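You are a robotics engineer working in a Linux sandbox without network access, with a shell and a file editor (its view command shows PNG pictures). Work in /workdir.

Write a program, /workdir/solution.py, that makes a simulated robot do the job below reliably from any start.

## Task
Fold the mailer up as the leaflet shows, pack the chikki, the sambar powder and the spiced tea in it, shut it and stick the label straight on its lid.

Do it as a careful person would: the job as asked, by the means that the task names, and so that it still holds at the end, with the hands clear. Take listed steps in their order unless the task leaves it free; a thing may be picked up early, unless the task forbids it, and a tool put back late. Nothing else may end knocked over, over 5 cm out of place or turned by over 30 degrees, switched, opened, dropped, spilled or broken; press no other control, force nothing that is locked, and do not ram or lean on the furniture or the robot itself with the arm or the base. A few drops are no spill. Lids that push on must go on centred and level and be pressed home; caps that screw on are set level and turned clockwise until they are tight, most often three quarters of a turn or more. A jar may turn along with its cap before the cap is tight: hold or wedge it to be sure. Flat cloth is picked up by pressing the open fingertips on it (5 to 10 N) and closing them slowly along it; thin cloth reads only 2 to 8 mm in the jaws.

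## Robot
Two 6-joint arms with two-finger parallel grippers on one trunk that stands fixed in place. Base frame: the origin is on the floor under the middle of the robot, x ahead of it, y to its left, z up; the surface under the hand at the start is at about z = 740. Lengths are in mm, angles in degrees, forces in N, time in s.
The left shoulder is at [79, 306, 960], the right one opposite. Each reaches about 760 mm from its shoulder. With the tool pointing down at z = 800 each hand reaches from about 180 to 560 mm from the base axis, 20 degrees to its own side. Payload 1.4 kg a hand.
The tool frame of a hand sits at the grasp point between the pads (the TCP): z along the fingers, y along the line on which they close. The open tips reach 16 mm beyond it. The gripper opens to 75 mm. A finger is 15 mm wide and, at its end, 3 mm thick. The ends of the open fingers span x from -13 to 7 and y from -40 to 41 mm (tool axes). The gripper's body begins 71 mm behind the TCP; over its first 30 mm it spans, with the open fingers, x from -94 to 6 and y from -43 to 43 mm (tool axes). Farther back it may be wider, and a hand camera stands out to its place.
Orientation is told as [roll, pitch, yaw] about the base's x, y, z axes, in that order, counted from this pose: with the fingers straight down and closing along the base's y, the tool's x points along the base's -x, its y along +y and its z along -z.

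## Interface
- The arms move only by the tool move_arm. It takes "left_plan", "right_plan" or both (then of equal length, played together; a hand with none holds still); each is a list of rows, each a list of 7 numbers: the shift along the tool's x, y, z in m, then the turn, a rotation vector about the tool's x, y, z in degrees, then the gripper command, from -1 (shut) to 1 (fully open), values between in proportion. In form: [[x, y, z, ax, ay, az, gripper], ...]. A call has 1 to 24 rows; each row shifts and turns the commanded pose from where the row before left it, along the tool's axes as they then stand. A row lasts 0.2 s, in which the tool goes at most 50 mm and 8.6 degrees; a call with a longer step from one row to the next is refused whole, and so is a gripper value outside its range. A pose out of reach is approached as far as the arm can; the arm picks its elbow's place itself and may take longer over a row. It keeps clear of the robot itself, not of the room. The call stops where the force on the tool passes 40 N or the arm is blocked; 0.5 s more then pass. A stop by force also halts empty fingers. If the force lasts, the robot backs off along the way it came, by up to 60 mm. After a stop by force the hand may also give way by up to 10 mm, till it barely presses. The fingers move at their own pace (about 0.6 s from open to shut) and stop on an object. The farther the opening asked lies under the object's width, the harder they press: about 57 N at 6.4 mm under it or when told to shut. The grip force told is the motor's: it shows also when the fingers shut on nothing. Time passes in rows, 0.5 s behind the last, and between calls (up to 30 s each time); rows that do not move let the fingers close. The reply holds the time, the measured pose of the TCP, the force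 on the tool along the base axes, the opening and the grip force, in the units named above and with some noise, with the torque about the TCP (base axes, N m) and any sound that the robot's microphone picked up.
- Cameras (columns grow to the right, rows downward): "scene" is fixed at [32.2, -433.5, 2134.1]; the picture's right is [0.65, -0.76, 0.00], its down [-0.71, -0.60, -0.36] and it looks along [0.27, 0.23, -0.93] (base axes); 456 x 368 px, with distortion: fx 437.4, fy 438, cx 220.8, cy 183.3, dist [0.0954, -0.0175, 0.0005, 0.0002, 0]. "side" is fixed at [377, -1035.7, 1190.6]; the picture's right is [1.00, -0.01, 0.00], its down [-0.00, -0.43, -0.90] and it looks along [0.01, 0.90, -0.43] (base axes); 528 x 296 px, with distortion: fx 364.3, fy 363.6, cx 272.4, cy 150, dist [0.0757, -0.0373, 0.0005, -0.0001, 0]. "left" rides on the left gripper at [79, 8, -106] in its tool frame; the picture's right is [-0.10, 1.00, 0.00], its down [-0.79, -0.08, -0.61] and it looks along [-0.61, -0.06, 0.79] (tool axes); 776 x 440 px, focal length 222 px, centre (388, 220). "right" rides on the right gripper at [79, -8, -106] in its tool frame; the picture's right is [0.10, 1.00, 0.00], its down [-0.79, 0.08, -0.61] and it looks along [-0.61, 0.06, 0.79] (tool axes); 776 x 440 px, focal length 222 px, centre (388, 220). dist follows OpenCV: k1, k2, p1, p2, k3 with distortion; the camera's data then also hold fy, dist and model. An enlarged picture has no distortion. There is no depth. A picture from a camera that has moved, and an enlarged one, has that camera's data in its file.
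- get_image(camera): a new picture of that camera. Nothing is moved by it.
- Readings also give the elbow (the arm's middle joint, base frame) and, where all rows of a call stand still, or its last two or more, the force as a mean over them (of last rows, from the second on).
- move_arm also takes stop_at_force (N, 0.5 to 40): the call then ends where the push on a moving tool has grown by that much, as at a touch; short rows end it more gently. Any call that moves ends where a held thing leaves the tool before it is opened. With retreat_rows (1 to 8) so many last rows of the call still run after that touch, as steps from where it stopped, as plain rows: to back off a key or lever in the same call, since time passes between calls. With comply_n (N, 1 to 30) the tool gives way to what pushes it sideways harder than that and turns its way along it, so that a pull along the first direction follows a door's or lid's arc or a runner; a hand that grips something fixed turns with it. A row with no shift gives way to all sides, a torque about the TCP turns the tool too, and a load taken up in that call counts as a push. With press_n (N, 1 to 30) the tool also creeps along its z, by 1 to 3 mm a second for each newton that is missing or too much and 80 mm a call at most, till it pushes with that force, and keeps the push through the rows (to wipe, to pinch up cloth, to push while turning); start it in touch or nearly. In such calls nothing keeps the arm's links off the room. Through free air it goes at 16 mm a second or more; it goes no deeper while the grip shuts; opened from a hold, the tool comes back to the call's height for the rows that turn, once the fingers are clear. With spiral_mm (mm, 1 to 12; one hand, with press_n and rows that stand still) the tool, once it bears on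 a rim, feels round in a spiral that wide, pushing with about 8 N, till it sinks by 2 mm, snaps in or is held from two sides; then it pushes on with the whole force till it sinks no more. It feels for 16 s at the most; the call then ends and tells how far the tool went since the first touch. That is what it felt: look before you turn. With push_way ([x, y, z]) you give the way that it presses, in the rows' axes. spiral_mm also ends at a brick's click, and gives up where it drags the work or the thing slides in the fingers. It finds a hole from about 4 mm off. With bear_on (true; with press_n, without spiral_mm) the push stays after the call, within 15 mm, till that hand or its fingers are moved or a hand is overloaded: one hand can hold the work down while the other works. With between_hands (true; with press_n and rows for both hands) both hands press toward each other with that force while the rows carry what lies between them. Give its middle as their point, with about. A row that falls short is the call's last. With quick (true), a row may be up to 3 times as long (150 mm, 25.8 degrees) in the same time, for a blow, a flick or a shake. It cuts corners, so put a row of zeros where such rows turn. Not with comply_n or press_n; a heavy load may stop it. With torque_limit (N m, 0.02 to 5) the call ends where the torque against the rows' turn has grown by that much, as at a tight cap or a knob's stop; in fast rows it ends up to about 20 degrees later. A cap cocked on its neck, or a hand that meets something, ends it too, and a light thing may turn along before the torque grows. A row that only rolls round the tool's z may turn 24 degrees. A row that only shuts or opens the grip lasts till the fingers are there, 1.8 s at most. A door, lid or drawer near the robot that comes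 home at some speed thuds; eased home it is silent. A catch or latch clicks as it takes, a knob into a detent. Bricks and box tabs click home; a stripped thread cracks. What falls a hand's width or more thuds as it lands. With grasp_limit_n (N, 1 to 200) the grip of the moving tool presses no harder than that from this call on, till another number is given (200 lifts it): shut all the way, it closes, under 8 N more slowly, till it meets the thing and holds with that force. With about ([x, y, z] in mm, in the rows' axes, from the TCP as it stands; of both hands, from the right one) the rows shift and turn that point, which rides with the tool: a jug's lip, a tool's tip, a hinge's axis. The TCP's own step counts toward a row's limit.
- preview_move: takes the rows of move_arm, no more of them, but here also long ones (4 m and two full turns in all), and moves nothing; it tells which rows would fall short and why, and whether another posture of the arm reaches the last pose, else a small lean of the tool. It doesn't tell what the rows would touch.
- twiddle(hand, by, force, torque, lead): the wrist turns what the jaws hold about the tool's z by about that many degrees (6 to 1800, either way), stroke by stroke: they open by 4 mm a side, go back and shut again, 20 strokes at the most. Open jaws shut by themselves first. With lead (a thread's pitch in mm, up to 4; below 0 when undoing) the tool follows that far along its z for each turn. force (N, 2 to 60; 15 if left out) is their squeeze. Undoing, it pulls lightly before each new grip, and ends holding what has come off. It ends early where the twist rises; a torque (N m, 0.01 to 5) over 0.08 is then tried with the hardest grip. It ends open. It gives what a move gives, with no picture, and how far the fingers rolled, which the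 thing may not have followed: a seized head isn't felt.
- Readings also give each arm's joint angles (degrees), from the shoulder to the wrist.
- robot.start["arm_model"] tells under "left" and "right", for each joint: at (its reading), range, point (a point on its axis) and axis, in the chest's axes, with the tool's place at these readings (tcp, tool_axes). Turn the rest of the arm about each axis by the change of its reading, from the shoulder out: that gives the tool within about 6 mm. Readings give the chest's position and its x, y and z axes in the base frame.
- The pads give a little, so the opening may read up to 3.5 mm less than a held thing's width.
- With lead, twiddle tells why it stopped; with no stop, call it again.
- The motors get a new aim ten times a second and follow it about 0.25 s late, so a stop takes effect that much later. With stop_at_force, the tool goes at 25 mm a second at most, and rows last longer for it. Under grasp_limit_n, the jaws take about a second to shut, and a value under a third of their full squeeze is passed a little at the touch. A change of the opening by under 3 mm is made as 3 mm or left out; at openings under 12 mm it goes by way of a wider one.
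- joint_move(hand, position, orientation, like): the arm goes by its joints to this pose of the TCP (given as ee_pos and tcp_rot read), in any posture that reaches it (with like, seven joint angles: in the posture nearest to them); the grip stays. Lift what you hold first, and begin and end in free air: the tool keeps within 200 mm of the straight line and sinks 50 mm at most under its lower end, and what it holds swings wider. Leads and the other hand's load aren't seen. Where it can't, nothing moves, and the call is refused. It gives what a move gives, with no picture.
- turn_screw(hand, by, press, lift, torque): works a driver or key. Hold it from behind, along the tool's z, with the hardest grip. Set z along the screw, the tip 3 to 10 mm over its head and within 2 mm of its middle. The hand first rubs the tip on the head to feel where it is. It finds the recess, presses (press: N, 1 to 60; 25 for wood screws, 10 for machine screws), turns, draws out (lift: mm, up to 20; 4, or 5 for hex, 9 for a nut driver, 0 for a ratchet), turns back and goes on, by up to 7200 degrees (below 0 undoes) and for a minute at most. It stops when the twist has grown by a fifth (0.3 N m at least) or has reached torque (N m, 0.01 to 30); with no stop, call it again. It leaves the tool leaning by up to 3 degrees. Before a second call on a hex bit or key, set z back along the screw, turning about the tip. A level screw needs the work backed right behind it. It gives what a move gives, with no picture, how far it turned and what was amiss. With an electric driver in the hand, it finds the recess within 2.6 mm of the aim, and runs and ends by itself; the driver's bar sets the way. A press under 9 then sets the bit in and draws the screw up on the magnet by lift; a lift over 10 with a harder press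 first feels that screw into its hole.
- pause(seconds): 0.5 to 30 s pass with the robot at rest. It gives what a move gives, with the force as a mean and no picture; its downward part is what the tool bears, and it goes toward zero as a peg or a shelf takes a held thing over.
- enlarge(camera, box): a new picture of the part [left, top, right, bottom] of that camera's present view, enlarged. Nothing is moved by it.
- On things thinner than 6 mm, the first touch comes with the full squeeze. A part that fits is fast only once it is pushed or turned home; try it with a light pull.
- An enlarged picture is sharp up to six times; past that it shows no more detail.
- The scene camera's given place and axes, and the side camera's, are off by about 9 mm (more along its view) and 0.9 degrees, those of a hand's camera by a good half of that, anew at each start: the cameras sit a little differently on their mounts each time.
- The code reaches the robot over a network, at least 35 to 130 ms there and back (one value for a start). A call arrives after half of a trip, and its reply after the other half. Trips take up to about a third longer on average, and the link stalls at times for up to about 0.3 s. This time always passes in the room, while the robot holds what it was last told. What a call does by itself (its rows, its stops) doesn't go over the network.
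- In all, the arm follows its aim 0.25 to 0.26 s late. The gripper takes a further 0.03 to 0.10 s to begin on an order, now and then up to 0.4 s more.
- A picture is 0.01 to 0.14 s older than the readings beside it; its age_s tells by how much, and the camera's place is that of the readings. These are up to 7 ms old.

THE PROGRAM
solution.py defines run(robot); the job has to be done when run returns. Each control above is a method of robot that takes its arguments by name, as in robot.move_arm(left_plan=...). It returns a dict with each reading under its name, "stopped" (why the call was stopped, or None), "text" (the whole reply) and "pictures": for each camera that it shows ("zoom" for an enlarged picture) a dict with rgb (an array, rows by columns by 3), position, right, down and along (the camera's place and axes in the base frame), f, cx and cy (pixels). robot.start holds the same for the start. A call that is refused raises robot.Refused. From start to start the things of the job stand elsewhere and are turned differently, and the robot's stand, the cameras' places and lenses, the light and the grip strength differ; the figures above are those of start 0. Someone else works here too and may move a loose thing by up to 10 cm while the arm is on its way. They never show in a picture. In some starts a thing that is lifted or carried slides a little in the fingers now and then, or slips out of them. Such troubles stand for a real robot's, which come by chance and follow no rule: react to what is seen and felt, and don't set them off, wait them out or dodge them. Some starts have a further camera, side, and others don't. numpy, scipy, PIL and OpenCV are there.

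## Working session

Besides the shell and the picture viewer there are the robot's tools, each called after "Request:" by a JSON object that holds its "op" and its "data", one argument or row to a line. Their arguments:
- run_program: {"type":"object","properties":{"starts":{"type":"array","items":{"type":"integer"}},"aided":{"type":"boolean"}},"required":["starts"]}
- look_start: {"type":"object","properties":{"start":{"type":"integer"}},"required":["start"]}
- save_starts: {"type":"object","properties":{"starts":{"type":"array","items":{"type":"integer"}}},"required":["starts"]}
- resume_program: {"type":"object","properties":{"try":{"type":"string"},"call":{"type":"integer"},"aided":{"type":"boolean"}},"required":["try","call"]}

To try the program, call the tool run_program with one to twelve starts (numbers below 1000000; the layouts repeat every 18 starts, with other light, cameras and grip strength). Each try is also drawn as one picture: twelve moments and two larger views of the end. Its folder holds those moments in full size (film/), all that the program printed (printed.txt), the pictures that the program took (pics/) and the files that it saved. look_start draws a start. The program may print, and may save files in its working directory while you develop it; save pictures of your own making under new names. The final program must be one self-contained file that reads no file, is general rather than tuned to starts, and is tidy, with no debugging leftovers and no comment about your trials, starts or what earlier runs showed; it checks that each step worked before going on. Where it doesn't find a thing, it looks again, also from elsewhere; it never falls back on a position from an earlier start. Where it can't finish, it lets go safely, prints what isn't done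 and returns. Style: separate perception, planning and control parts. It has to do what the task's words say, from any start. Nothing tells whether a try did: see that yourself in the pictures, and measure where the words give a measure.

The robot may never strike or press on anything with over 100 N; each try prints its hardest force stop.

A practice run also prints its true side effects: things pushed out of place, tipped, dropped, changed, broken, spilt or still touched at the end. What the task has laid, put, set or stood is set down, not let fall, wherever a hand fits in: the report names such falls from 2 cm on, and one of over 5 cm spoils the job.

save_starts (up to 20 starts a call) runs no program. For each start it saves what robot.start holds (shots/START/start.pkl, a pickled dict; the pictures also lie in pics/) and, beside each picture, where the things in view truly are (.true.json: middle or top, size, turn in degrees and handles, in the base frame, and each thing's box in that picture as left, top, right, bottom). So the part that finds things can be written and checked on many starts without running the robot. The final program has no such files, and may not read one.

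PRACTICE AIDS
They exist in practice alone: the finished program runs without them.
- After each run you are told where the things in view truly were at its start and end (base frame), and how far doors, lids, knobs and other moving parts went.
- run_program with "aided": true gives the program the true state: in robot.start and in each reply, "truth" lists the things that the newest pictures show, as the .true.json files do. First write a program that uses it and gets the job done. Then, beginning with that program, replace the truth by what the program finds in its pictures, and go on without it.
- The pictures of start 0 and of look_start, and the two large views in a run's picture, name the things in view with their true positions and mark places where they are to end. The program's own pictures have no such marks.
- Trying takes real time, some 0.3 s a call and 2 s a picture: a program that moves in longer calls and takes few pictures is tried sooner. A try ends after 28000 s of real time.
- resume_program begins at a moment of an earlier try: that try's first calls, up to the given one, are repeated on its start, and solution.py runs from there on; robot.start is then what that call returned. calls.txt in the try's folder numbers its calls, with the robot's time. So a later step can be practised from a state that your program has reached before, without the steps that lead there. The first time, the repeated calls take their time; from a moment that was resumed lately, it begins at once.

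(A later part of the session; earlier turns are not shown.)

```bash
cd /workdir && wc -l parts/* && cat build.sh && cat parts/10_geometry.py parts/15_mailer.py parts/20_kinematics.py
```

```text
   114 parts/10_geometry.py
    77 parts/15_mailer.py
   113 parts/20_kinematics.py
    49 parts/25_shapes.py
   104 parts/30_camera.py
   101 parts/32_sketch.py
   160 parts/34_belief.py
   185 parts/36_things.py
   208 parts/38_scene.py
   119 parts/40_room.py
   141 parts/42_aims.py
   539 parts/44_manoeuvres.py
   178 parts/46_layout.py
   132 parts/50_control.py
   239 parts/55_crew.py
  2459 total
#!/bin/bash
# usage: build.sh [extra files appended]
cd /workdir; cat parts/*.py "$@" > solution.py; python3 -c "import ast;ast.parse(open('solution.py').read())"
import itertools

import cv2
import numpy as np
from scipy.optimize import nnls

# ============================================================================
# Geometry: poses are 4 x 4 matrices, lengths mm, angles degrees
# ============================================================================

EX, EY, EZ = np.eye(3)
FINGERS_DOWN = np.diag([-1.0, 1.0, -1.0])


def vec(*values):
    return np.array(values, float)


def unit(v):
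    return v / np.linalg.norm(v)


def cross(a, b):
    return vec(a[1] * b[2] - a[2] * b[1], a[2] * b[0] - a[0] * b[2], a[0] * b[1] - a[1] * b[0])


def sind(angle):
    return np.sin(np.radians(angle))


def cosd(angle):
    return np.cos(np.radians(angle))


def wrap(angle, period=360.0):
    return (angle + period / 2) % period - period / 2


def rot(turn):
    """Rotation matrix of a rotation vector."""
    return cv2.Rodrigues(np.radians(np.asarray(turn, float)))[0]


def turn_of(rotation):
    """Rotation vector of a rotation matrix."""
    skew = vec(rotation[2, 1] - rotation[1, 2], rotation[0, 2] - rotation[2, 0], rotation[1, 0] - rotation[0, 1]) / 2
    sine, cosine = np.linalg.norm(skew), (np.trace(rotation) - 1) / 2
    if cosine < -0.99:
        return np.degrees(cv2.Rodrigues(np.ascontiguousarray(rotation))[0].ravel())
    return np.degrees(skew * (np.arctan2(sine, cosine) / sine if sine > 1e-9 else 1.0))


def pose(position=(0, 0, 0), rotation=np.eye(3)):
    result = np.zeros(rotation.shape[:-2] + (4, 4))
    result[..., :3, :3], result[..., :3, 3], result[..., 3, 3] = rotation, position, 1
    return result


def nudge(six):
    """Pose of a shift and a rotation vector."""
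    return pose(six[:3], rot(six[3:6]))


def inverse(frame):
    return pose(-frame[:3, 3] @ frame[:3, :3], frame[:3, :3].T)


def apply(frame, points):
    return np.asarray(points, float) @ frame[:3, :3].T + frame[:3, 3]


def turned(point, turn):
    """Pose that turns about an axis through a point."""
    rotation = rot(turn)
    return pose(point - rotation @ point, rotation)


def difference(a, b):
    """Shift and turn from pose a to pose b, along a's axes."""
    step = inverse(a) @ b
    return np.r_[step[:3, 3], turn_of(step[:3, :3])]


def blend(a, b, part):
    return a @ nudge(difference(a, b) * part)


def shifted(frame, shift):
    return pose(shift) @ frame


def heading(direction):
    return np.degrees(np.arctan2(direction[1], direction[0]))


def dot(a, b):
    return (a * b).sum(-1)


def units(vectors):
    return vectors / (np.linalg.norm(vectors, axis=-1, keepdims=True) + 1e-9)


def step(value, low, high):
    return np.clip((value - low) / (high - low), 0, 1)


def tool_axes(pointing, closing):
    """The tool's rotation with the fingers pointing one way and closing as nearly along another as can be."""
    z = unit(np.array(pointing, float))
    y = unit(closing - z * (z @ closing))
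    return np.stack([cross(y, z), y, z], 1)


# ============================================================================
# The mailer: x along its length, y toward the lid, z up from the table
# ============================================================================

CARD = 3.0
SIDES = (1, -1)


class Panel:
    """A panel of the flat blank: its parent, a point of its crease, the way out from there, and its outline."""

    def __init__(self, parent, crease, out, outline):
        self.parent, self.crease, self.out = parent, vec(*crease, CARD / 2), vec(*out, 0)
        self.axis, self.outline = cross(self.out, EZ), np.array(outline, float)

    def bend(self, angle):
        return turned(self.crease, self.axis * angle)


def mirrored(half, axis):
    """An outline from one half of it."""
    flip = vec(-1, 1) if axis == 0 else vec(1, -1)
    return list(half) + [point * flip for point in np.array(half, float)[::-1]]


def make_panels():
    notch = [(11 * cosd(a), -121.3 + 11 * sind(a)) for a in (0, 36, 72)]
    corner = [(60.3 + 22 * cosd(a), 271.8 + 22 * sind(a)) for a in (0, 30, 60, 90)]
    ear = np.array([(94.8, 62), (146, 62), (150, 66), (150, 103.5), (125, 117.7), (94.8, 120)])
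    wing = np.array([(87, 124), (103.5, 129.7), (114, 137), (125, 149.5), (135, 163), (140.8, 173.5), (140.8, 211.5),
                     (87, 230.5)])
    panels = {
        "base": Panel(None, (0, 59), (0, -1), mirrored([(98.2, -59), (98.2, 59)], 0)),
        "front": Panel("base", (0, -59), (0, -1), mirrored([(94.8, -59), (94.8, -121.3)] + notch, 0)),
        "back": Panel("base", (0, 59), (0, 1), mirrored([(94.8, 59), (94.8, 121.7)], 0)),
        "lid": Panel("back", (0, 121.7), (0, 1), mirrored([(87, 121.7), (87, 236.6)], 0)),
        "flap": Panel("lid", (0, 236.6), (0, 1), mirrored([(82.3, 236.6)] + corner, 0)),
    }
    for s in SIDES:
        def strip(parent, half):
            return Panel(parent, (s * half[0][0], 0), (s, 0), mirrored([(s * x, y) for x, y in half], 1))

        panels["front ear", s] = Panel("front", (s * 94.8, -91), (s, 0), ear * (s, -1))
        panels["back ear", s] = Panel("back", (s * 94.8, 91), (s, 0), ear * (s, 1))
        panels["wing", s] = Panel("lid", (s * 87, 177), (s, 0), wing * (s, 1))
        panels["outer", s] = strip("base", [(98.2, 60.3), (161.2, 60.3)])
        panels["top", s] = strip(("outer", s), [(161.2, 56.4), (168.1, 56.4)])
        panels["inner", s] = strip(("top", s), [(168.1, 56.2), (229.5, 52.5), (229.5, 42), (232, 42), (232, 20),
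                                                (229.5, 20)])
    return panels


PANELS = make_panels()
NAMES = list(PANELS)
SLOTS = [np.array([(89.3, 19), (94.5, 19), (94.5, 43), (89.3, 43)]) * (s, t) for s in SIDES for t in SIDES]


def placed(name, angles):
    """The pose that takes a panel from the flat blank to where these crease angles put it.

    The base has an angle, too: the weight of the lid can tip it up about its back crease.
    """
    panel = PANELS[name]
    bend = panel.bend(angles.get(name, 0.0))
    return bend if panel.parent is None else placed(panel.parent, angles) @ bend


def all_placed(angles):
    frames = {None: np.eye(4)}
    for name, panel in PANELS.items():
        frames[name] = frames[panel.parent] @ panel.bend(angles.get(name, 0.0))
    return np.array([frames[name] for name in NAMES])


def hangs_on(name, other):
    return name is not None and (name == other or hangs_on(PANELS[name].parent, other))

# ============================================================================
# The arms' kinematics
# ============================================================================

class Linkage:
    """Closed-form kinematics of one arm, with its measures from the robot's arm model.

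    The six angles are: swing, shoulder, elbow, wrist pitch, wrist yaw, roll.
    """

    LIMITS = np.array([[-140, 140], [-88, 118], [2, 175], [-88, 88], [-88, 88], [-118, 118]], float)

    def __init__(self, model, chest):
        used = [i for i, (low, high) in enumerate(model["range"]) if high > low]
        point, axis = np.array(model["point"])[used] + chest, np.array(model["axis"])[used]
        tcp, (tool_x, _, tool_z) = np.array(model["tcp"]) + chest, np.array(model["tool_axes"])
        self.foot = vec(point[0, 0], point[0, 1], point[1, 2])
        self.offset = np.linalg.norm(point[1, :2] - point[0, :2])
        self.upper = np.linalg.norm(point[2] - point[1])
        self.fore = np.linalg.norm(point[3] - point[2])
        bend = np.arccos(unit(point[2] - point[1]) @ unit(point[3] - point[2]))
        self.crank = model["at"][used[2]] - np.degrees(bend)
        wrist = point[4] - axis[4] * ((point[4] - point[3]) @ axis[4])
        self.wrist = np.linalg.norm(wrist - point[3])
        self.tool = vec((tcp - wrist) @ tool_x, 0, (tcp - wrist) @ tool_z)

    def chain(self, q):
        """For one posture or many: the TCP's pose, and a point and the axis of each joint."""
        swing, shoulder_angle, elbow_angle, pitch, yaw, roll = q.T[..., None]
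        out, side = EX * cosd(swing) + EY * sind(swing), EY * cosd(swing) - EX * sind(swing)
        fore, pitch = shoulder_angle + elbow_angle - self.crank, shoulder_angle + elbow_angle + pitch - 90
        ahead, above = out * cosd(pitch) - EZ * sind(pitch), out * sind(pitch) + EZ * cosd(pitch)
        shoulder = self.foot + self.offset * out
        elbow = shoulder + self.upper * (out * sind(shoulder_angle) + EZ * cosd(shoulder_angle))
        knuckle = elbow + self.fore * (out * sind(fore) + EZ * cosd(fore))
        wrist = knuckle + self.wrist * ahead
        z, across = ahead * cosd(yaw) + side * sind(yaw), side * cosd(yaw) - ahead * sind(yaw)
        axes = np.stack([across * sind(roll) - above * cosd(roll), across * cosd(roll) + above * sind(roll), z], -1)
        points = np.stack([self.foot + 0 * out, shoulder, elbow, knuckle, wrist, wrist], -2)
        return pose(wrist + axes @ self.tool, axes), points, np.stack([EZ + 0 * out, side, side, side, above, z], -2)

    def forward(self, q):
        return self.chain(q)[0]

    def solve(self, tcp):
        """For one pose or many: the joint angles, and how far the arm is from being stretched out."""
        x, y, z, place = (tcp[..., :3, column] for column in range(4))
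        reach = (place - tcp[..., :3, :3] @ self.tool - self.foot).T
        swing = heading(reach)
        out = np.multiply.outer(cosd(swing), EX) + np.multiply.outer(sind(swing), EY)
        pitch = heading((dot(z, out), -z[..., 2]))
        above = (out.T * sind(pitch)).T + np.multiply.outer(cosd(pitch), EZ)
        u = np.hypot(reach[0], reach[1]) - self.offset - self.wrist * cosd(pitch)
        v = reach[2] + self.wrist * sind(pitch)
        cosine = (u * u + v * v - self.upper ** 2 - self.fore ** 2) / (2 * self.upper * self.fore)
        bend = np.degrees(np.arccos(np.clip(cosine, -1, 1)))
        shoulder = heading((v, u)) - heading((self.upper + self.fore * cosd(bend), self.fore * sind(bend)))
        elbow = bend + self.crank
        yaw = np.degrees(np.arcsin(np.clip(z[..., 1] * cosd(swing) - z[..., 0] * sind(swing), -1, 1)))
        roll = heading((-dot(x, above), dot(y, above)))
        q = np.stack([swing, shoulder, elbow, pitch + 90 - shoulder - elbow, yaw, roll], -1)
        return q, self.upper + self.fore - np.hypot(u, v)


class Errors:
    """How an arm and its camera truly differ from their readings."""

    # joint zeros, the foot's pose, sag per metre of lever, the camera's pose on the hand, the last posture's own part
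    SPREAD = np.r_[1, 1, 1, 2.5, 2.5, 3, [4] * 3, [0.7] * 3, [1.5] * 4, [6] * 3, [0.6] * 3, [0.25] * 3, [0.6] * 3]
    MOUNT, LOCAL = slice(16, 22), slice(22, 28)

    def __init__(self, linkage, mount):
        self.linkage, self.mount, self.values = linkage, mount, np.zeros(len(self.SPREAD))
        self.posture = np.zeros(6)

    def likeness(self, q):
        """How much of what was seen at the last posture holds at this one."""
        return np.exp(-((q - self.posture) ** 2).sum(-1) / (2 * 45 ** 2))

    def joint_error(self, q):
        tcp, points, axes = self.linkage.chain(q)
        lever = (tcp[..., :3, :] @ vec(-40, 0, -110, 1))[..., None, :] - points
        torque = (lever[..., 0] * axes[..., 1] - lever[..., 1] * axes[..., 0]) / 1000
        local = np.multiply.outer(self.likeness(q), self.values[self.LOCAL])
        return self.values[:6] + np.r_[0, self.values[12:16], 0] * torque + local

    def foot_error(self):
        return pose(self.values[6:9]) @ turned(self.linkage.foot, self.values[9:12])

    def true_tcp(self, q):
        return self.foot_error() @ self.linkage.forward(q + self.joint_error(q))

    def true_mount(self):
        return pose(self.mount[:3, 3] + self.values[16:19], rot(self.values[19:22]) @ self.mount[:3, :3])

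    def reading_for(self, tcp):
        """The joint readings at which the TCP truly has this pose, and their distance from a limit."""
        q, slack = self.linkage.solve(inverse(self.foot_error()) @ tcp)
        q = q - self.joint_error(q)
        limits = self.linkage.LIMITS
        return q, np.minimum(slack / 2 + 1, np.minimum(q - limits[:, 0], limits[:, 1] - q).min(-1))


def read_pose(position, angles):
    """Pose of a position and [roll, pitch, yaw] as the robot tells them."""
    return pose(position, rot(EZ * angles[2]) @ rot(EY * angles[1]) @ rot(EX * angles[0]) @ FINGERS_DOWN)


def told_angles(tcp):
    r = tcp[:3, :3] @ FINGERS_DOWN
    return [heading((r[2, 2], r[2, 1])), heading((np.hypot(r[0, 0], r[1, 0]), -r[2, 0])), heading(r[:, 0])]
```

```bash
cd /workdir && cat parts/25_shapes.py parts/38_scene.py parts/40_room.py
```

```text
# ============================================================================
# The room that a hand takes up, as balls in its tool frame
# ============================================================================

def make_hand_balls():
    """Rows of x, y, z, radius and the side (0 for the body) that a ball moves to as the jaws open."""
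    balls = []
    for back in (2, 6, 11, 17, 24, 32, 41, 51, 62):
        radius = np.interp(back, (0, 20, 40, 55, 68), (3, 9, 15, 20, 25)) / 2
        heel = np.interp(back, (0, 20, 40, 55, 68), (-8, -23, -45, -68, -95))
        for x in np.linspace(7 - radius, heel + radius, 2 + int((7 - heel) / (2.2 * radius + 3))):
            balls += [(x, s * radius, 16 - back, radius, s) for s in SIDES]
    balls += [(x, y, -73, 13, 0) for x in (-7, -32, -57, -82) for y in (-37, -12, 12, 37)]
    balls += [(-44, 0, z, 33, 0) for z in (-105, -135, -165, -195)]
    balls += [(x, 0, z, 11, 0) for x, z in ((0, -125), (20, -128), (40, -131), (62, -131))]
    return np.array(balls + [(88, 0, -118, 22, 0)], float)


HAND_BALLS = make_hand_balls()
RADII = np.r_[HAND_BALLS[:, 3], 33, 33, 33, 42, 38, 36, 36, 36, 38, 45]
STOUT = RADII > 4


def hand_balls(gap):
    return HAND_BALLS[:, :3] + np.outer(HAND_BALLS[:, 4], EY) * gap / 2


def arm_balls(errors, q, gap):
    """For one posture or many: the centres of balls (of RADII) that cover a hand, its wrist and its forearm."""
    tcp, points, axes = errors.linkage.chain(q + errors.joint_error(q))
    elbow, knuckle, wrist, above = points[..., 2, :], points[..., 3, :], points[..., 4, :], axes[..., 4, :]
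    links = [wrist + above * 35, wrist + above * 65, (wrist + knuckle) / 2 + above * 45]
    links += [knuckle + (elbow - knuckle) * part for part in (0, 0.15, 0.3, 0.45, 0.6, 0.8, 1)]
    hand = hand_balls(gap) @ np.swapaxes(tcp[..., :3, :3], -1, -2) + tcp[..., None, :3, 3]
    return apply(errors.foot_error(), np.concatenate([hand, np.stack(links, -2)], -2))


def arm_distance(points, balls):
    """How far points lie from an arm in one posture or several; the slim ends of its fingers are left out."""
    centres, flat = balls[..., STOUT, :].reshape(-1, 3), points.reshape(-1, 3)
    least = np.full(len(flat), np.inf, np.float32)
    x, y, z = np.float32(flat.T)
    for (a, b, c), radius in zip(np.float32(centres), itertools.cycle(np.float32(RADII[STOUT]))):
        np.minimum(least, np.sqrt((x - a) ** 2 + (y - b) ** 2 + (z - c) ** 2) - radius, out=least)
    return least.reshape(points.shape[:-1])


def arm_gap(a, b):
    return (arm_distance(a, b) - RADII).min()


# ============================================================================
# Perception: the whole scene, kept up to date by looks
# ============================================================================

class Shot:
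    """A picture of a hand's camera, with the arm's posture at the time."""

    def __init__(self, picture, hand):
        self.view, self.hand = View(picture), hand
        self.q = hand.linkage.solve(camera_pose(picture) @ inverse(hand.errors.mount))[0]

    def camera(self):
        return self.hand.errors.true_tcp(self.q) @ self.hand.errors.true_mount()

    def colours(self):
        return Colours(self.view, self.camera())


class Scene:
    """The mailer's pose and crease angles, the other things, and the arms' own errors."""

    def __init__(self, robot, hands):
        self.robot, self.hands = robot, hands
        self.belief = Belief([hand.errors for hand in hands])
        self.frame, self.angles, self.palettes = np.eye(4), {}, {}
        self.ground = self.feeder = self.leaflet = None
        self.cartons = {}  # those that lie on the table
        self.place_mailer(pose((400, 40, 740), rot(EZ * -90)), 300, 90)

    def fixed(self):
        """The blocks that stay where they are: the feeder with its label's free end, then the leaflet."""
        if self.feeder is None:
            return []
        return [Block(self.feeder @ pose((0, -15, 0)), FEEDER + (4, 34, 4))] + [self.leaflet] * bool(self.leaflet)

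    def blocks(self):
        return self.fixed() + list(self.cartons.values())

    def publish(self):
        self.frame[:] = self.belief.frame
        self.angles.update(self.belief.angles)
        for hand in self.hands:
            hand.rebase()

    def place_mailer(self, frame, shift, turn):
        self.belief.assume([0, 1, 3], [*frame[:2, 3], heading(frame[:, 0])], [shift, shift, turn])
        self.publish()

    def expect(self, angles, spread, shift=2.0):
        """Takes in what a manoeuvre should have done, and that it may have shifted the mailer."""
        for name, angle in angles.items():
            self.belief.expect(name, angle, spread)
        self.belief.loosen(shift, shift / 2.5)
        self.publish()

    def snap(self, hand):
        shot = Shot(self.robot.get_image(camera=hand.name)["pictures"][hand.name], hand)
        view, hand.q = shot.view, shot.q
        self.belief.new_posture(hand.errors, shot.q)
        into_view = inverse(shot.camera())
        for each in self.hands:
            view.hide(apply(into_view, each.balls()), RADII)
        if hand in self.palettes:
            view.table, view.card = self.palettes[hand]
        else:
            seen = apply(into_view, np.mgrid[300:600:8, -450:450:8, 740:741].reshape(3, -1).T)
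            view.learn_table(view.at(view.project(seen[view.shows(seen)])))
        return shot

    # ---- the mailer

    def trial(self, shot, start, prepare, rounds=8, scatter=None):
        """A fit from a changed belief: its evidence, its quality, its number of edge points, and its state."""
        belief = self.belief
        belief.values[:], belief.covariance = start[0], start[1].copy()
        prepare()
        fit = Fit(belief, shot.view, shot.hand.errors, shot.camera)
        fit.learn_card()
        if scatter is not None:
            fit.scatter(scatter)
        fit.refine(1 if scatter is None else 0.6, rounds)
        matches = fit.sketch().matches()
        fit.accept()
        return ((matches - 0.4).sum(), matches.sum() / (len(matches) + 5), len(matches),
                (belief.values.copy(), belief.covariance))

    def fit(self, shot, before=None):
        """Fits the mailer to a shot; tells whether it was found, or None if too little of it should show.

        before: the angles of creases before a manoeuvre that may have failed to bend them.
        """
        belief, chance = self.belief, np.random.default_rng(0)
        start, expected = (belief.values.copy(), belief.covariance.copy()), belief.angles

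        def doubt(part):
            for name, angle in before.items():
                belief.expect(name, angle + (expected[name] - angle) * part, 8)

        def loosen():
            local = belief.part[shot.hand.errors][Errors.LOCAL]
            belief.loosen(5, 1.5, [1] + [6] * (len(NAMES) - 1))
            belief.covariance[local, local] += vec(0.5, 0.5, 0.5, 2, 2, 2) ** 2

        def seek():
            place = Fit(belief, shot.view, shot.hand.errors, shot.camera).locate(belief.values[3] + np.r_[-36:37:4], 130)
            belief.assume([0, 1, 3], place, [12, 12, 4])

        _, quality, count, state = best = self.trial(shot, start, lambda: None)
        if before:
            others = [self.trial(shot, start, lambda: doubt(part)) for part in (0, 0.35, 0.7, 1.3)]
            other = max(others, key=lambda each: each[0])
            _, quality, count, state = other if other[0] > best[0] + 4 else best
        for index, prepare in enumerate([loosen, seek] + [loosen] * 6):
            if quality > (0.55 if index else 0.68) or count < 30:
                break
            _, better, points, found = self.trial(shot, start, prepare, 14, chance if index > 1 else None)
            if better - 0.12 > quality and points > count / 2:
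                quality, state = better - 0.12, found
        belief.values[:], belief.covariance = state if quality > 0.38 else start
        self.publish()
        self.quality, self.points = quality, count
        return None if count < 60 and quality <= 0.38 else quality > 0.38

    def seek_mailer(self, shots, yaws, reach):
        """Finds the mailer anew in shots from above; tells whether it did."""
        belief = self.belief
        start = belief.values.copy(), belief.covariance.copy()
        for first in shots:
            belief.values[:], belief.covariance = start[0], start[1].copy()
            place = Fit(belief, first.view, first.hand.errors, first.camera).locate(yaws, reach)
            belief.assume([0, 1, 3], place, [25, 25, 5])
            if all(self.fit(shot) for shot in sorted(shots, key=lambda shot: shot is not first)):
                for shot in shots:
                    self.palettes.setdefault(shot.hand, (shot.view.table, shot.view.card))
                return True
        belief.values[:], belief.covariance = start
        self.publish()
        return False

    def look(self, hand, before=None):
        """Brings all up to date from a hand's camera; tells as fit does."""
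        self.shot = shot = self.snap(hand)
        self.belief.loosen(0.3, 0.1, [0.2] + [1.2] * (len(NAMES) - 1))
        found = self.fit(shot, before)
        if self.ground is not None:
            self.watch_things(shot.colours())
        return found

    def learn_fingertips(self, hand, shots):
        """Sets a camera's place on its hand right by where the open fingertips show."""
        view, tips = shots[0].view, [(5.7, side * 39.5, 16) for side in SIDES]

        def pixels():
            return view.project(apply(inverse(hand.errors.true_mount()), tips)).ravel()

        seen = find_fingertips([shot.view for shot in shots], pixels().reshape(2, 2)).ravel()
        off = (seen - pixels()).reshape(2, 2)
        if np.abs(off[0] - off[1]).max() < 9:
            self.belief.observe(pixels, seen, 0.7, self.belief.part[hand.errors][Errors.MOUNT])
            self.publish()

    # ---- the other things

    def find_things(self, shots, names):
        """Maps the table, and finds the feeder, the leaflet and these cartons; tells what it didn't find."""
        sights, missing = [shot.colours() for shot in shots], []
        self.ground = Ground(sights, self.frame[2, 3])
        self.feeder, share = self.ground.feeder(sights)
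        self.leaflet = self.ground.leaflet(sights, (self.feeder @ LABEL_ON_FEEDER)[:3, 3])
        for name in names:
            if not self.find_carton(sights, name):
                missing.append(name)
        return missing + ["label"] * (share < 0.2)

    def find_carton(self, sights, name, near=None, tumbled=False):
        block, share = self.ground.carton(sights, name, near, tumbled)
        if share > 0.22:
            self.cartons[name] = block
        return share > 0.22

    def watch_things(self, sight):
        """Seeks each thing anew where bare table shows in its place."""
        def gone(block):
            spots = apply(block.frame, (CORNERS * (0.5, 0.5, 0) + EZ * 0.7) * block.size)
            return sight.at(spots, sight.like["table"]).mean() > 0.4

        for name, block in list(self.cartons.items()):
            if gone(block):
                self.find_carton([sight], name, block.frame[:3, 3])
        if gone(Block(self.feeder, FEEDER)):
            frame, share = self.ground.feeder([sight], self.feeder[:3, 3])
            self.feeder = frame if share > 0.35 else self.feeder

    def sharpen_carton(self, name):
        """Fits a carton to the last shot, which is from near by; tells whether it shows there."""
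        sight, block = self.shot.colours(), self.cartons[name]
        frame, _, share = fit_outlines([Outline(sight, sight.evidence(name), block.size)], block.frame, 8, 12)
        if share > 0.3:
            self.cartons[name] = Block(frame, block.size)
        return share > 0.3

    def find_label(self, frame, shift=6, turn=5):
        """The pose of the label, lying flat near this one, in the last shot; and how well it shows."""
        sight = self.shot.colours()
        found, _, share = fit_outlines([Outline(sight, sight.whiteness(frame), LABEL)], frame, shift, turn)
        return found, share

# ============================================================================
# Planning: free room and routes through it
# ============================================================================

def outline_maps():
    """For each panel, how far each point of the flat blank's plane lies outside it."""
    coarse = BLANK.map[2::4, 2::4]
    return np.array([cv2.distanceTransform(np.pad(np.uint8(coarse != index), 60, constant_values=1), cv2.DIST_L2, 5)
                     for index in range(len(NAMES))])


OUTLINE_MAPS = outline_maps()


class Block:
    """An upright box that stands on the table."""

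    def __init__(self, frame, size):
        """frame: at the middle of its foot."""
        self.frame, self.size = frame, np.array(size, float)

    def distance(self, points):
        local = apply(inverse(self.frame), points) - EZ * self.size[2] / 2
        beyond = np.abs(local) - self.size / 2
        return np.linalg.norm(np.maximum(beyond, 0), axis=-1) + np.minimum(beyond.max(-1), 0)


ROBOT_BODY = [Block(pose((0, 0, 0)), (290, 800, 870)), Block(pose((0, 0, 0)), (90, 90, 2000))]


class Room:
    """What an arm must keep clear of."""

    def __init__(self, frame, angles, blocks=(), other_arm=None, touched=()):
        self.table, self.blocks, self.other_arm = frame[2, 3], list(blocks), other_arm
        self.frames, self.touched = frame @ all_placed(angles), touched

    def distances(self, points):
        """For each obstacle, how far the points lie from it."""
        found = {"table": points[..., 2] - self.table}
        for name, frame, outside in zip(NAMES, self.frames, OUTLINE_MAPS):
            flat = apply(inverse(frame), points)
            cell = (flat[..., :2] - BLANK.CORNER + 60).clip(0, vec(*outside.shape[::-1]) - 1).astype(int)
            found[name] = np.hypot(outside[cell[..., 1], cell[..., 0]], flat[..., 2] - CARD / 2) - CARD / 2
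        found["robot"] = np.minimum(*(block.distance(points) for block in ROBOT_BODY)) - 10
        found["robot"][..., -4:] = 1000
        for index, block in enumerate(self.blocks):
            found["thing", index] = block.distance(points)
        if self.other_arm is not None:
            found["other arm"] = arm_distance(points, self.other_arm) - 5
        return found

    def gap(self, balls):
        return min((distance - RADII).min() for name, distance in self.distances(balls).items()
                   if name not in self.touched)

    def eases(self, balls, working):
        """For each obstacle, the room left as a share of what is wanted, which grows away from the fingertips.

        So many mm of the fingers' ends may meet what is to be touched.
        """
        back = np.r_[16 - HAND_BALLS[:, 2], np.full(len(RADII) - len(HAND_BALLS), 200)]
        wanted = 6 + np.minimum(0.2 * back, 16)
        return {name: ((distance - RADII + 3) / wanted)[..., back > (working if name in self.touched else 0)].min(-1)
                for name, distance in self.distances(balls).items()}


def joint_way(postures, step):
    """The way through some postures, without the first, cut into steps."""
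    way = []
    for a, b in zip(postures, postures[1:]):
        count = 1 + int((np.abs(b - a) * (1.5, 1.5, 1.5, 1, 1, 0.7)).max() / step)
        way += [a + (b - a) * (i + 1) / count for i in range(count)]
    return way


def route(room, errors, start, goal, gap, load=None, wanted=22):
    """Postures that lead from one to another with room to spare, or with the most that was found; and that room."""
    def tightest(postures, floor):
        least = wanted
        way = joint_way(postures, 3.5)
        for index in np.argsort((np.arange(len(way)) * 0.618) % 1):
            balls = arm_balls(errors, way[index], gap)
            allowed = min(max(np.linalg.norm(balls - end, axis=1).mean(), 0) * 0.25 + spare
                          for end, spare in zip(ends, spares))
            least = min(least, room_at(way[index], balls) + max(wanted - allowed, 0))
            if least <= floor:
                break
        return least

    def room_at(q, balls):
        if load is None:
            return room.gap(balls)
        return min(room.gap(balls), *(far.min() - 5 for far in room.distances(apply(errors.true_tcp(q), load)).values()))

    def raised(q, back, up):
        tcp = errors.true_tcp(q)
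        posture, margin = errors.reading_for(shifted(tcp, EZ * up - tcp[:3, 2] * back))
        return posture if margin > 0 else q

    ends = [arm_balls(errors, q, gap) for q in (start, goal)]
    spares = [room_at(q, end) - 1 for q, end in zip((start, goal), ends)]
    chance, limits = np.random.default_rng(0), errors.linkage.LIMITS
    ways = [[]] + [[raised(start, a, b), raised(goal, a, b)] for a, b in
                   ((40, 0), (0, 40), (50, 50), (100, 0), (0, 110), (80, 110), (0, 200))]
    for _ in range(150):
        first, last = (raised(q, chance.uniform(0, 110), chance.uniform(0, 120)) for q in (start, goal))
        middle = (first + last) / 2 + chance.normal(size=6) * (20, 15, 15, 25, 25, 25)
        ways.append([first, middle.clip(limits[:, 0] + 5, limits[:, 1] - 5), last])
    best, most = [], -np.inf
    for way in ways:
        least = tightest([start] + way + [goal], most)
        if least > most:
            best, most = way, least
        if most >= wanted - 3:
            break
    return best + [goal], most
```

```bash
cd /workdir && cat parts/42_aims.py parts/46_layout.py
```

```text
# ============================================================================
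# Planning: aims for a hand, and manoeuvres made of them
# ============================================================================

class Aim:
    """Where a point of the hand is to be, how the tool is turned, how far it is open and how it pushes there."""

    def __init__(self, place, rotation, gap=0.0, on=(0, 0, 16), push=(0, 0, 0)):
        self.on, self.gap, self.push = np.array(on, float), float(gap), np.array(push, float)
        self.place, self.rotation = np.array(place, float), rotation

    @property
    def tcp(self):
        return pose(self.place - self.rotation @ self.on, self.rotation)

    def but(self, **changes):
        return Aim(**{**vars(self), **changes})

    def moved(self, shift):
        return self.but(place=self.place + shift)

    def on_point(self, on):
        """The same pose of the tool, told by another of its points."""
        return self.but(on=on, place=apply(self.tcp, on))

    def backed(self, distance):
        return self.moved(-self.rotation[:, 2] * distance)

    def pressing(self, force):
        return self.but(push=-EZ * force)

    def into(self, frame):
        """This aim, given in a frame, in the frame's parent."""
        turn = frame[:3, :3]
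        return self.but(place=apply(frame, self.place), rotation=turn @ self.rotation, push=turn @ self.push)

    def toward(self, goal, part):
        start = apply(self.tcp, goal.on)
        return Aim(start + (goal.place - start) * part,
                   self.rotation @ rot(turn_of(self.rotation.T @ goal.rotation) * part),
                   self.gap + (goal.gap - self.gap) * part, goal.on, self.push + (goal.push - self.push) * part)


def stance(camera, lean=0, pitch=0):
    """The tool's rotation with its camera toward a heading, its body leaning to +x and its fingers pitched to +y."""
    return rot(EX * pitch) @ rot(EY * lean) @ rot(EZ * (camera - 180)) @ FINGERS_DOWN


def make_stances(tilts):
    """Rotations of the tool, spread evenly over these tilts from straight down."""
    return [rot(vec(cosd(way), sind(way), 0) * tilt) @ rot(EZ * roll) @ FINGERS_DOWN for tilt in tilts
            for way in np.linspace(0, 360, 1 + int(27 * sind(tilt)), endpoint=False) for roll in range(0, 360, 20)]


STANCES = make_stances((0, 12, 24, 36, 48))


def touch(place, rotation, way=-EZ, gap=0.0):
    """The aim that puts the fingertips' foremost point along a way at a place."""
    local, balls = way @ rotation, hand_balls(gap)[:8]
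    weights = np.exp(balls @ local / 1.5)
    middle = weights @ balls / weights.sum()
    return Aim(place, rotation, gap, middle + local * ((balls @ local).max() + 1.8 - middle @ local))


def pinch(name, spot, way, flip, angles, gap=0.0, out=0.0):
    """Fingers on both faces of a panel, at a spot of the flat blank and pointing along a heading there."""
    pointing = vec(cosd(way), sind(way), 0)
    aim = Aim(vec(*spot, CARD / 2) - pointing * out, tool_axes(pointing, EZ * flip), gap)
    return aim.into(placed(name, angles))


def moment(angle, length):
    """The moment, in N mm, with which a crease of this length resists being bent to an angle."""
    return np.sign(angle) * 2.2 * length * np.radians(min(abs(angle), 0.343 * abs(angle) + 7))


def spring_back(angle):
    """The angle at which a crease comes to rest after being held at this one."""
    return 0.635 * (angle - 10.6)


class Manoeuvre:
    """What one hand does, in the mailer's frame. It has variants, of which the one with most room is chosen."""

    touched, working = (), 30  # what the fingers may meet, and with how many mm of their ends

    def __init__(self, hand, angles):
        """angles: the mailer's crease angles, which looks may keep up to date."""
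        self.hand, self.side, self.angles = hand, -hand.sign, angles
        self.variant = self.table = None

    def variants(self):
        raise NotImplementedError

    def stages(self):
        """Telling moments of the present variant: each an aim, and the crease angles that have changed by then."""
        raise NotImplementedError

    def cost(self):
        """How much of its room the present variant is worth less than the best liked."""
        return 0.0

    def tabulate(self):
        variants, costs, groups = list(self.variants()), [], {}
        for index, self.variant in enumerate(variants):
            costs.append(self.cost())
            for aim, changes in self.stages():
                groups.setdefault((4 * round(aim.gap / 4), *changes.items()), []).append((index, aim.tcp))
        groups = [(gap, {**self.angles, **dict(changes)}, *map(np.array, zip(*rows)))
                  for (gap, *changes), rows in groups.items()]
        return variants, np.array(costs), groups

    def choose(self, frame, blocks, other_arm=None):
        """Takes the best variant and tells its ease: 1 is ample, under 0.25 may brush, under 0 is out of reach."""
        self.table = variants, costs, groups = self.table or self.tabulate()
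        eases, postures = np.full(len(variants), 1.3), []
        for _, _, indices, tcps in groups:
            q, margin = self.hand.errors.reading_for(frame @ tcps)
            np.minimum.at(eases, indices, (margin - 3) / 11)
            postures.append(q)
        for (gap, angles, indices, _), q in zip(groups, postures):
            hopeful = eases[indices] > min(0, eases.max() - 0.01)
            if hopeful.any():
                room = Room(frame, angles, blocks, other_arm, self.touched)
                found = room.eases(arm_balls(self.hand.errors, q[hopeful], gap), self.working)
                np.minimum.at(eases, indices[hopeful], np.min(list(found.values()), 0))
        best = (eases - costs * step(eases, 0, 0.5)).argmax()
        self.variant = variants[best]
        return eases[best]

    def sweep(self, frame):
        """The balls of the arm at each stage."""
        return np.array([self.hand.balls_at(aim.into(frame)) for aim, _ in self.stages()])

    def shapes(self):
        """The first, the middle and the last of the shapes that the mailer goes through."""
        changes = [changes for _, changes in self.stages()]
        return [changes[0], changes[len(changes) // 2], changes[-1]]


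# ============================================================================
# Planning: where on the table the work is done, and how things get there
# ============================================================================

FLAT = dict.fromkeys(NAMES, 0.0)
STARTED = {**FLAT, "front": 13, ("inner", 1): 14, ("inner", -1): 14}
FRONT_UP = {**STARTED, "front": 87, "back": 16, "lid": -16}
BACK_UP = {**FRONT_UP, "back": 84, "lid": -29}
EARS_IN = {**BACK_UP, **dict.fromkeys(ears(1) + ears(-1), 86)}
WALLS_UP = {**EARS_IN, **dict.fromkeys(walls(1) + walls(-1) + ["back"], 90)}
WINGS_IN = {**WALLS_UP, "lid": 3, ("wing", 1): 90, ("wing", -1): 90}
CLOSED = {**WINGS_IN, "lid": 90, "flap": 90}


def foresee_walls(left, right):
    """The manoeuvres that fold the walls, each with the mailer as it will then be."""
    found = [LiftBack(left, FRONT_UP), PushOver(right, STARTED), Straddle(right, FRONT_UP),
             Lever(right, FLAT, "front"), Lever(left, FLAT, "back")]
    for hand in (left, right):
        side = -hand.sign
        found += [Scoop(hand, EARS_IN), Lever(hand, FLAT, ("inner", side))]
        found += [Roll(hand, {**EARS_IN, **strip_shape(side, 52, 16, 14)})]
        found += [EarFold(hand, BACK_UP, name) for name in ears(side)]
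    return found


def foresee_lid(left, right, angles):
    """The manoeuvres that close the lid, each with the mailer as it will then be."""
    found = [Shut(right, {**WINGS_IN, "flap": 66}), LidFold(right, WINGS_IN, "flap")]
    for hand in (left, right):
        wing = "wing", -hand.sign
        found += [WingRoll(hand, {**WALLS_UP, "lid": 3, wing: 62}), LidFold(hand, angles, wing)]
    return found


def rim_points(frame, angles):
    """Points along the edges of the mailer's panels."""
    frames = (frame @ all_placed(angles))[BLANK.panel[::4]]
    return np.einsum("nij,nj->ni", frames[:, :3, :3], BLANK.points[::4]) + frames[:, :3, 3]


def elbow_room(frame, angles, blocks):
    """How far the mailer is from the nearest block."""
    points = rim_points(frame, angles) + EZ * 5
    return min(block.distance(points).min() for block in blocks)


def remoteness(a, b):
    """About how far the mailer's parts go between two poses."""
    change = difference(a, b)
    return np.hypot(np.linalg.norm(change[:2]), 2.6 * change[5])


def choose_place(manoeuvres, frame, angles, ground, blocks):
    """The pose at which the manoeuvres have most room; the present one if that is nearly as good."""
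    def hardship(candidate, limit=np.inf):
        total = (max(95 - ground.inside(apply(candidate, [(-98, 0, 0), (98, 0, 0)])).min(), 0) / 25) ** 2
        total += (max(25 - elbow_room(candidate, angles, blocks), 0) / 25) ** 2 + remoteness(frame, candidate) / 3000
        for manoeuvre in manoeuvres:
            if total < limit:
                total += max(1 - manoeuvre.choose(candidate, blocks), 0) ** 2
        return total

    def placed_at(place):
        return pose((*place[:2], frame[2, 3]), rot(EZ * place[2]))

    best, least = None, np.inf
    for place in itertools.product((350, 310, 400), (20, 90), (-90,)):
        total = hardship(placed_at(place), least)
        if total < least:
            best, least = vec(*place), total
    for size in (30, 30, 15, 15):
        for way in np.vstack([np.diag((1, 1, 0.3)), -np.diag((1, 1, 0.3))]):
            total = hardship(placed_at(best + way * size), least)
            if total < least:
                best, least = best + way * size, total
    return frame if hardship(frame, least + 0.1) < least + 0.1 else placed_at(best)


# Corners in the flat blank's outline: where a fingertip sits in each, and the ways it can push there
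NOTCHES = [(vec(s * 156, e * 65.5, 0), np.array([(-s, 0, 0), (0, -e, 0)])) for s in SIDES for e in SIDES]
NOTCHES += [(vec(s * 88.5, 236.5, 0), np.array([(-s, 0, 0), (-0.33 * s, -0.94, 0)])) for s in SIDES]
NOTCHES += [(vec(0, -116, 0), np.array([(0.7, 0.7, 0), (-0.7, 0.7, 0)]))]


class Nudge(Manoeuvre):
    """A fingertip in a notch of the flat blank, which it pushes along through a move."""

    touched, working = ["table"] + NAMES, 14

    def __init__(self, hand, notch, move):
        super().__init__(hand, FLAT)
        (self.spot, self.ways), self.move = notch, move

    def variants(self):
        return STANCES

    def cost(self):
        return 1.5 * (1 + self.variant[2, 2])

    def place(self, part, back=0):
        return apply(blend(np.eye(4), self.move, part), self.spot - unit(self.ways.sum(0)) * back)

    def aim(self, part, back=0, up=0):
        return touch(self.place(part, back) + EZ * up, self.variant)

    def stages(self):
        return [(Aim(place + EZ * 4, self.variant, 0, (0, 0, 14)), {}) for place in self.places]

    def tabulate(self):
        self.places = [self.place(0, 16), self.place(0.5), self.place(1)]
        return super().tabulate()


def can_push(notches, move):
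    """Whether fingertips in these notches can overcome the blank's friction all through a move."""
    def wrenches(points, forces):
        return np.c_[forces[:, :2], np.cross(points, forces)[:, 2] / 150]

    pushes = np.vstack([wrenches(spot, ways @ rot(EZ * slip)) for spot, ways in notches for slip in (-6, 6)])
    change = difference(np.eye(4), move)
    for part in (0, 1):
        sliding = change[:3] @ rot(change[3:] * part) + np.cross(np.radians(change[3:]), BLANK.inside)
        forces, missing = nnls(pushes.T, wrenches(BLANK.inside, units(sliding)).mean(0))
        if missing > 0.02 or forces.sum() > 2.5:
            return False
    return True


def plan_shove(hands, frame, goal, ground, blocks):
    """The two hands' parts in the shove that gets the flat blank nearest to a goal; None if there is none."""
    shifts = [(0, 0, 0)] + [vec(cosd(way), sind(way), 0) * far for far in (25, 55) for way in range(0, 360, 45)]
    ends = [shifted(blend(frame, goal, part), shift) for part in (1, 0.75, 0.55, 0.4, 0.25) for shift in shifts]
    wanted = min(elbow_room(frame, FLAT, blocks) - 1, elbow_room(goal, FLAT, blocks) - 1, 10)
    for end in sorted(ends, key=lambda each: remoteness(each, goal)):
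        move, way = inverse(frame) @ end, [blend(frame, end, part) for part in (0, 0.25, 0.5, 0.75, 1)]
        if (abs(heading(move[:, 0])) > 62 or remoteness(end, goal) > 0.9 * remoteness(frame, goal)
                or min(elbow_room(each, FLAT, blocks) for each in way) < wanted):
            continue
        usable = [index for index, (spot, _) in enumerate(NOTCHES)
                  if min(ground.inside(apply(each, spot)) for each in way) > 25]
        pairs = [pair for pair in itertools.permutations(usable, 2) if can_push([NOTCHES[i] for i in pair], move)]
        nudges = {(hand, i): Nudge(hand, NOTCHES[i], move) for pair in pairs for hand, i in zip(hands, pair)}
        eases = {key: nudge.choose(frame, blocks) - nudge.cost() for key, nudge in nudges.items()}
        for pair in sorted(pairs, key=lambda pair: -min(eases[key] for key in zip(hands, pair)))[:4]:
            first, second = (nudges[key] for key in zip(hands, pair))
            if min(first.choose(frame, blocks), second.choose(frame, blocks, first.sweep(frame))) > 0.45:
                return first, second
    return None


def needed_ground(ground, frames, angles, balls):
    """How far each cell of the table is from what the mailer and the arms need of it near the top."""
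    taken = np.zeros(ground.bare.shape, np.uint8)
    low = balls[..., 2] - RADII < ground.level + 38
    spots = [(centre, radius + 10) for centre, radius in zip(balls[low], np.broadcast_to(RADII, low.shape)[low])]
    for frame in frames:
        points = np.vstack([rim_points(frame, angles), apply(frame, BLANK.inside[::3])])
        spots += [(point, 16) for point in points]
    for centre, radius in spots:
        cv2.circle(taken, ground.cell(centre)[::-1].tolist(), int(radius / ground.CELL + 0.5), 1, -1)
    return cv2.distanceTransform(1 - taken, cv2.DIST_L2, 5) * ground.CELL


def spare_spots(ground, free, hand, blocks):
    """Poses for a carton on bare table that isn't needed, where this hand reaches it well."""
    reach = ground.points - hand.linkage.foot * (1, 1, 0)
    room = np.min([free - 12, ground.bare - 12, *(block.distance(ground.points + EZ * 5) - 30 for block in blocks)], 0)
    comfort = (np.abs(np.linalg.norm(reach[..., :2], axis=-1) - 340) + 0.3 * np.abs(reach[..., 1])
               + 20 * np.maximum(50 - room, 0) + 5 * np.maximum(260 - ground.points[..., 0], 0))
    spots = []
    for _ in range(3):
        cell = np.unravel_index(comfort.argmin(), comfort.shape)
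        spots += [pose(ground.points[cell] + EZ, rot(EZ * (heading(reach[cell]) + turn))) for turn in (0, 180)]
        comfort[np.linalg.norm(ground.points - ground.points[cell], axis=-1) < 40] = np.inf
    return spots
```

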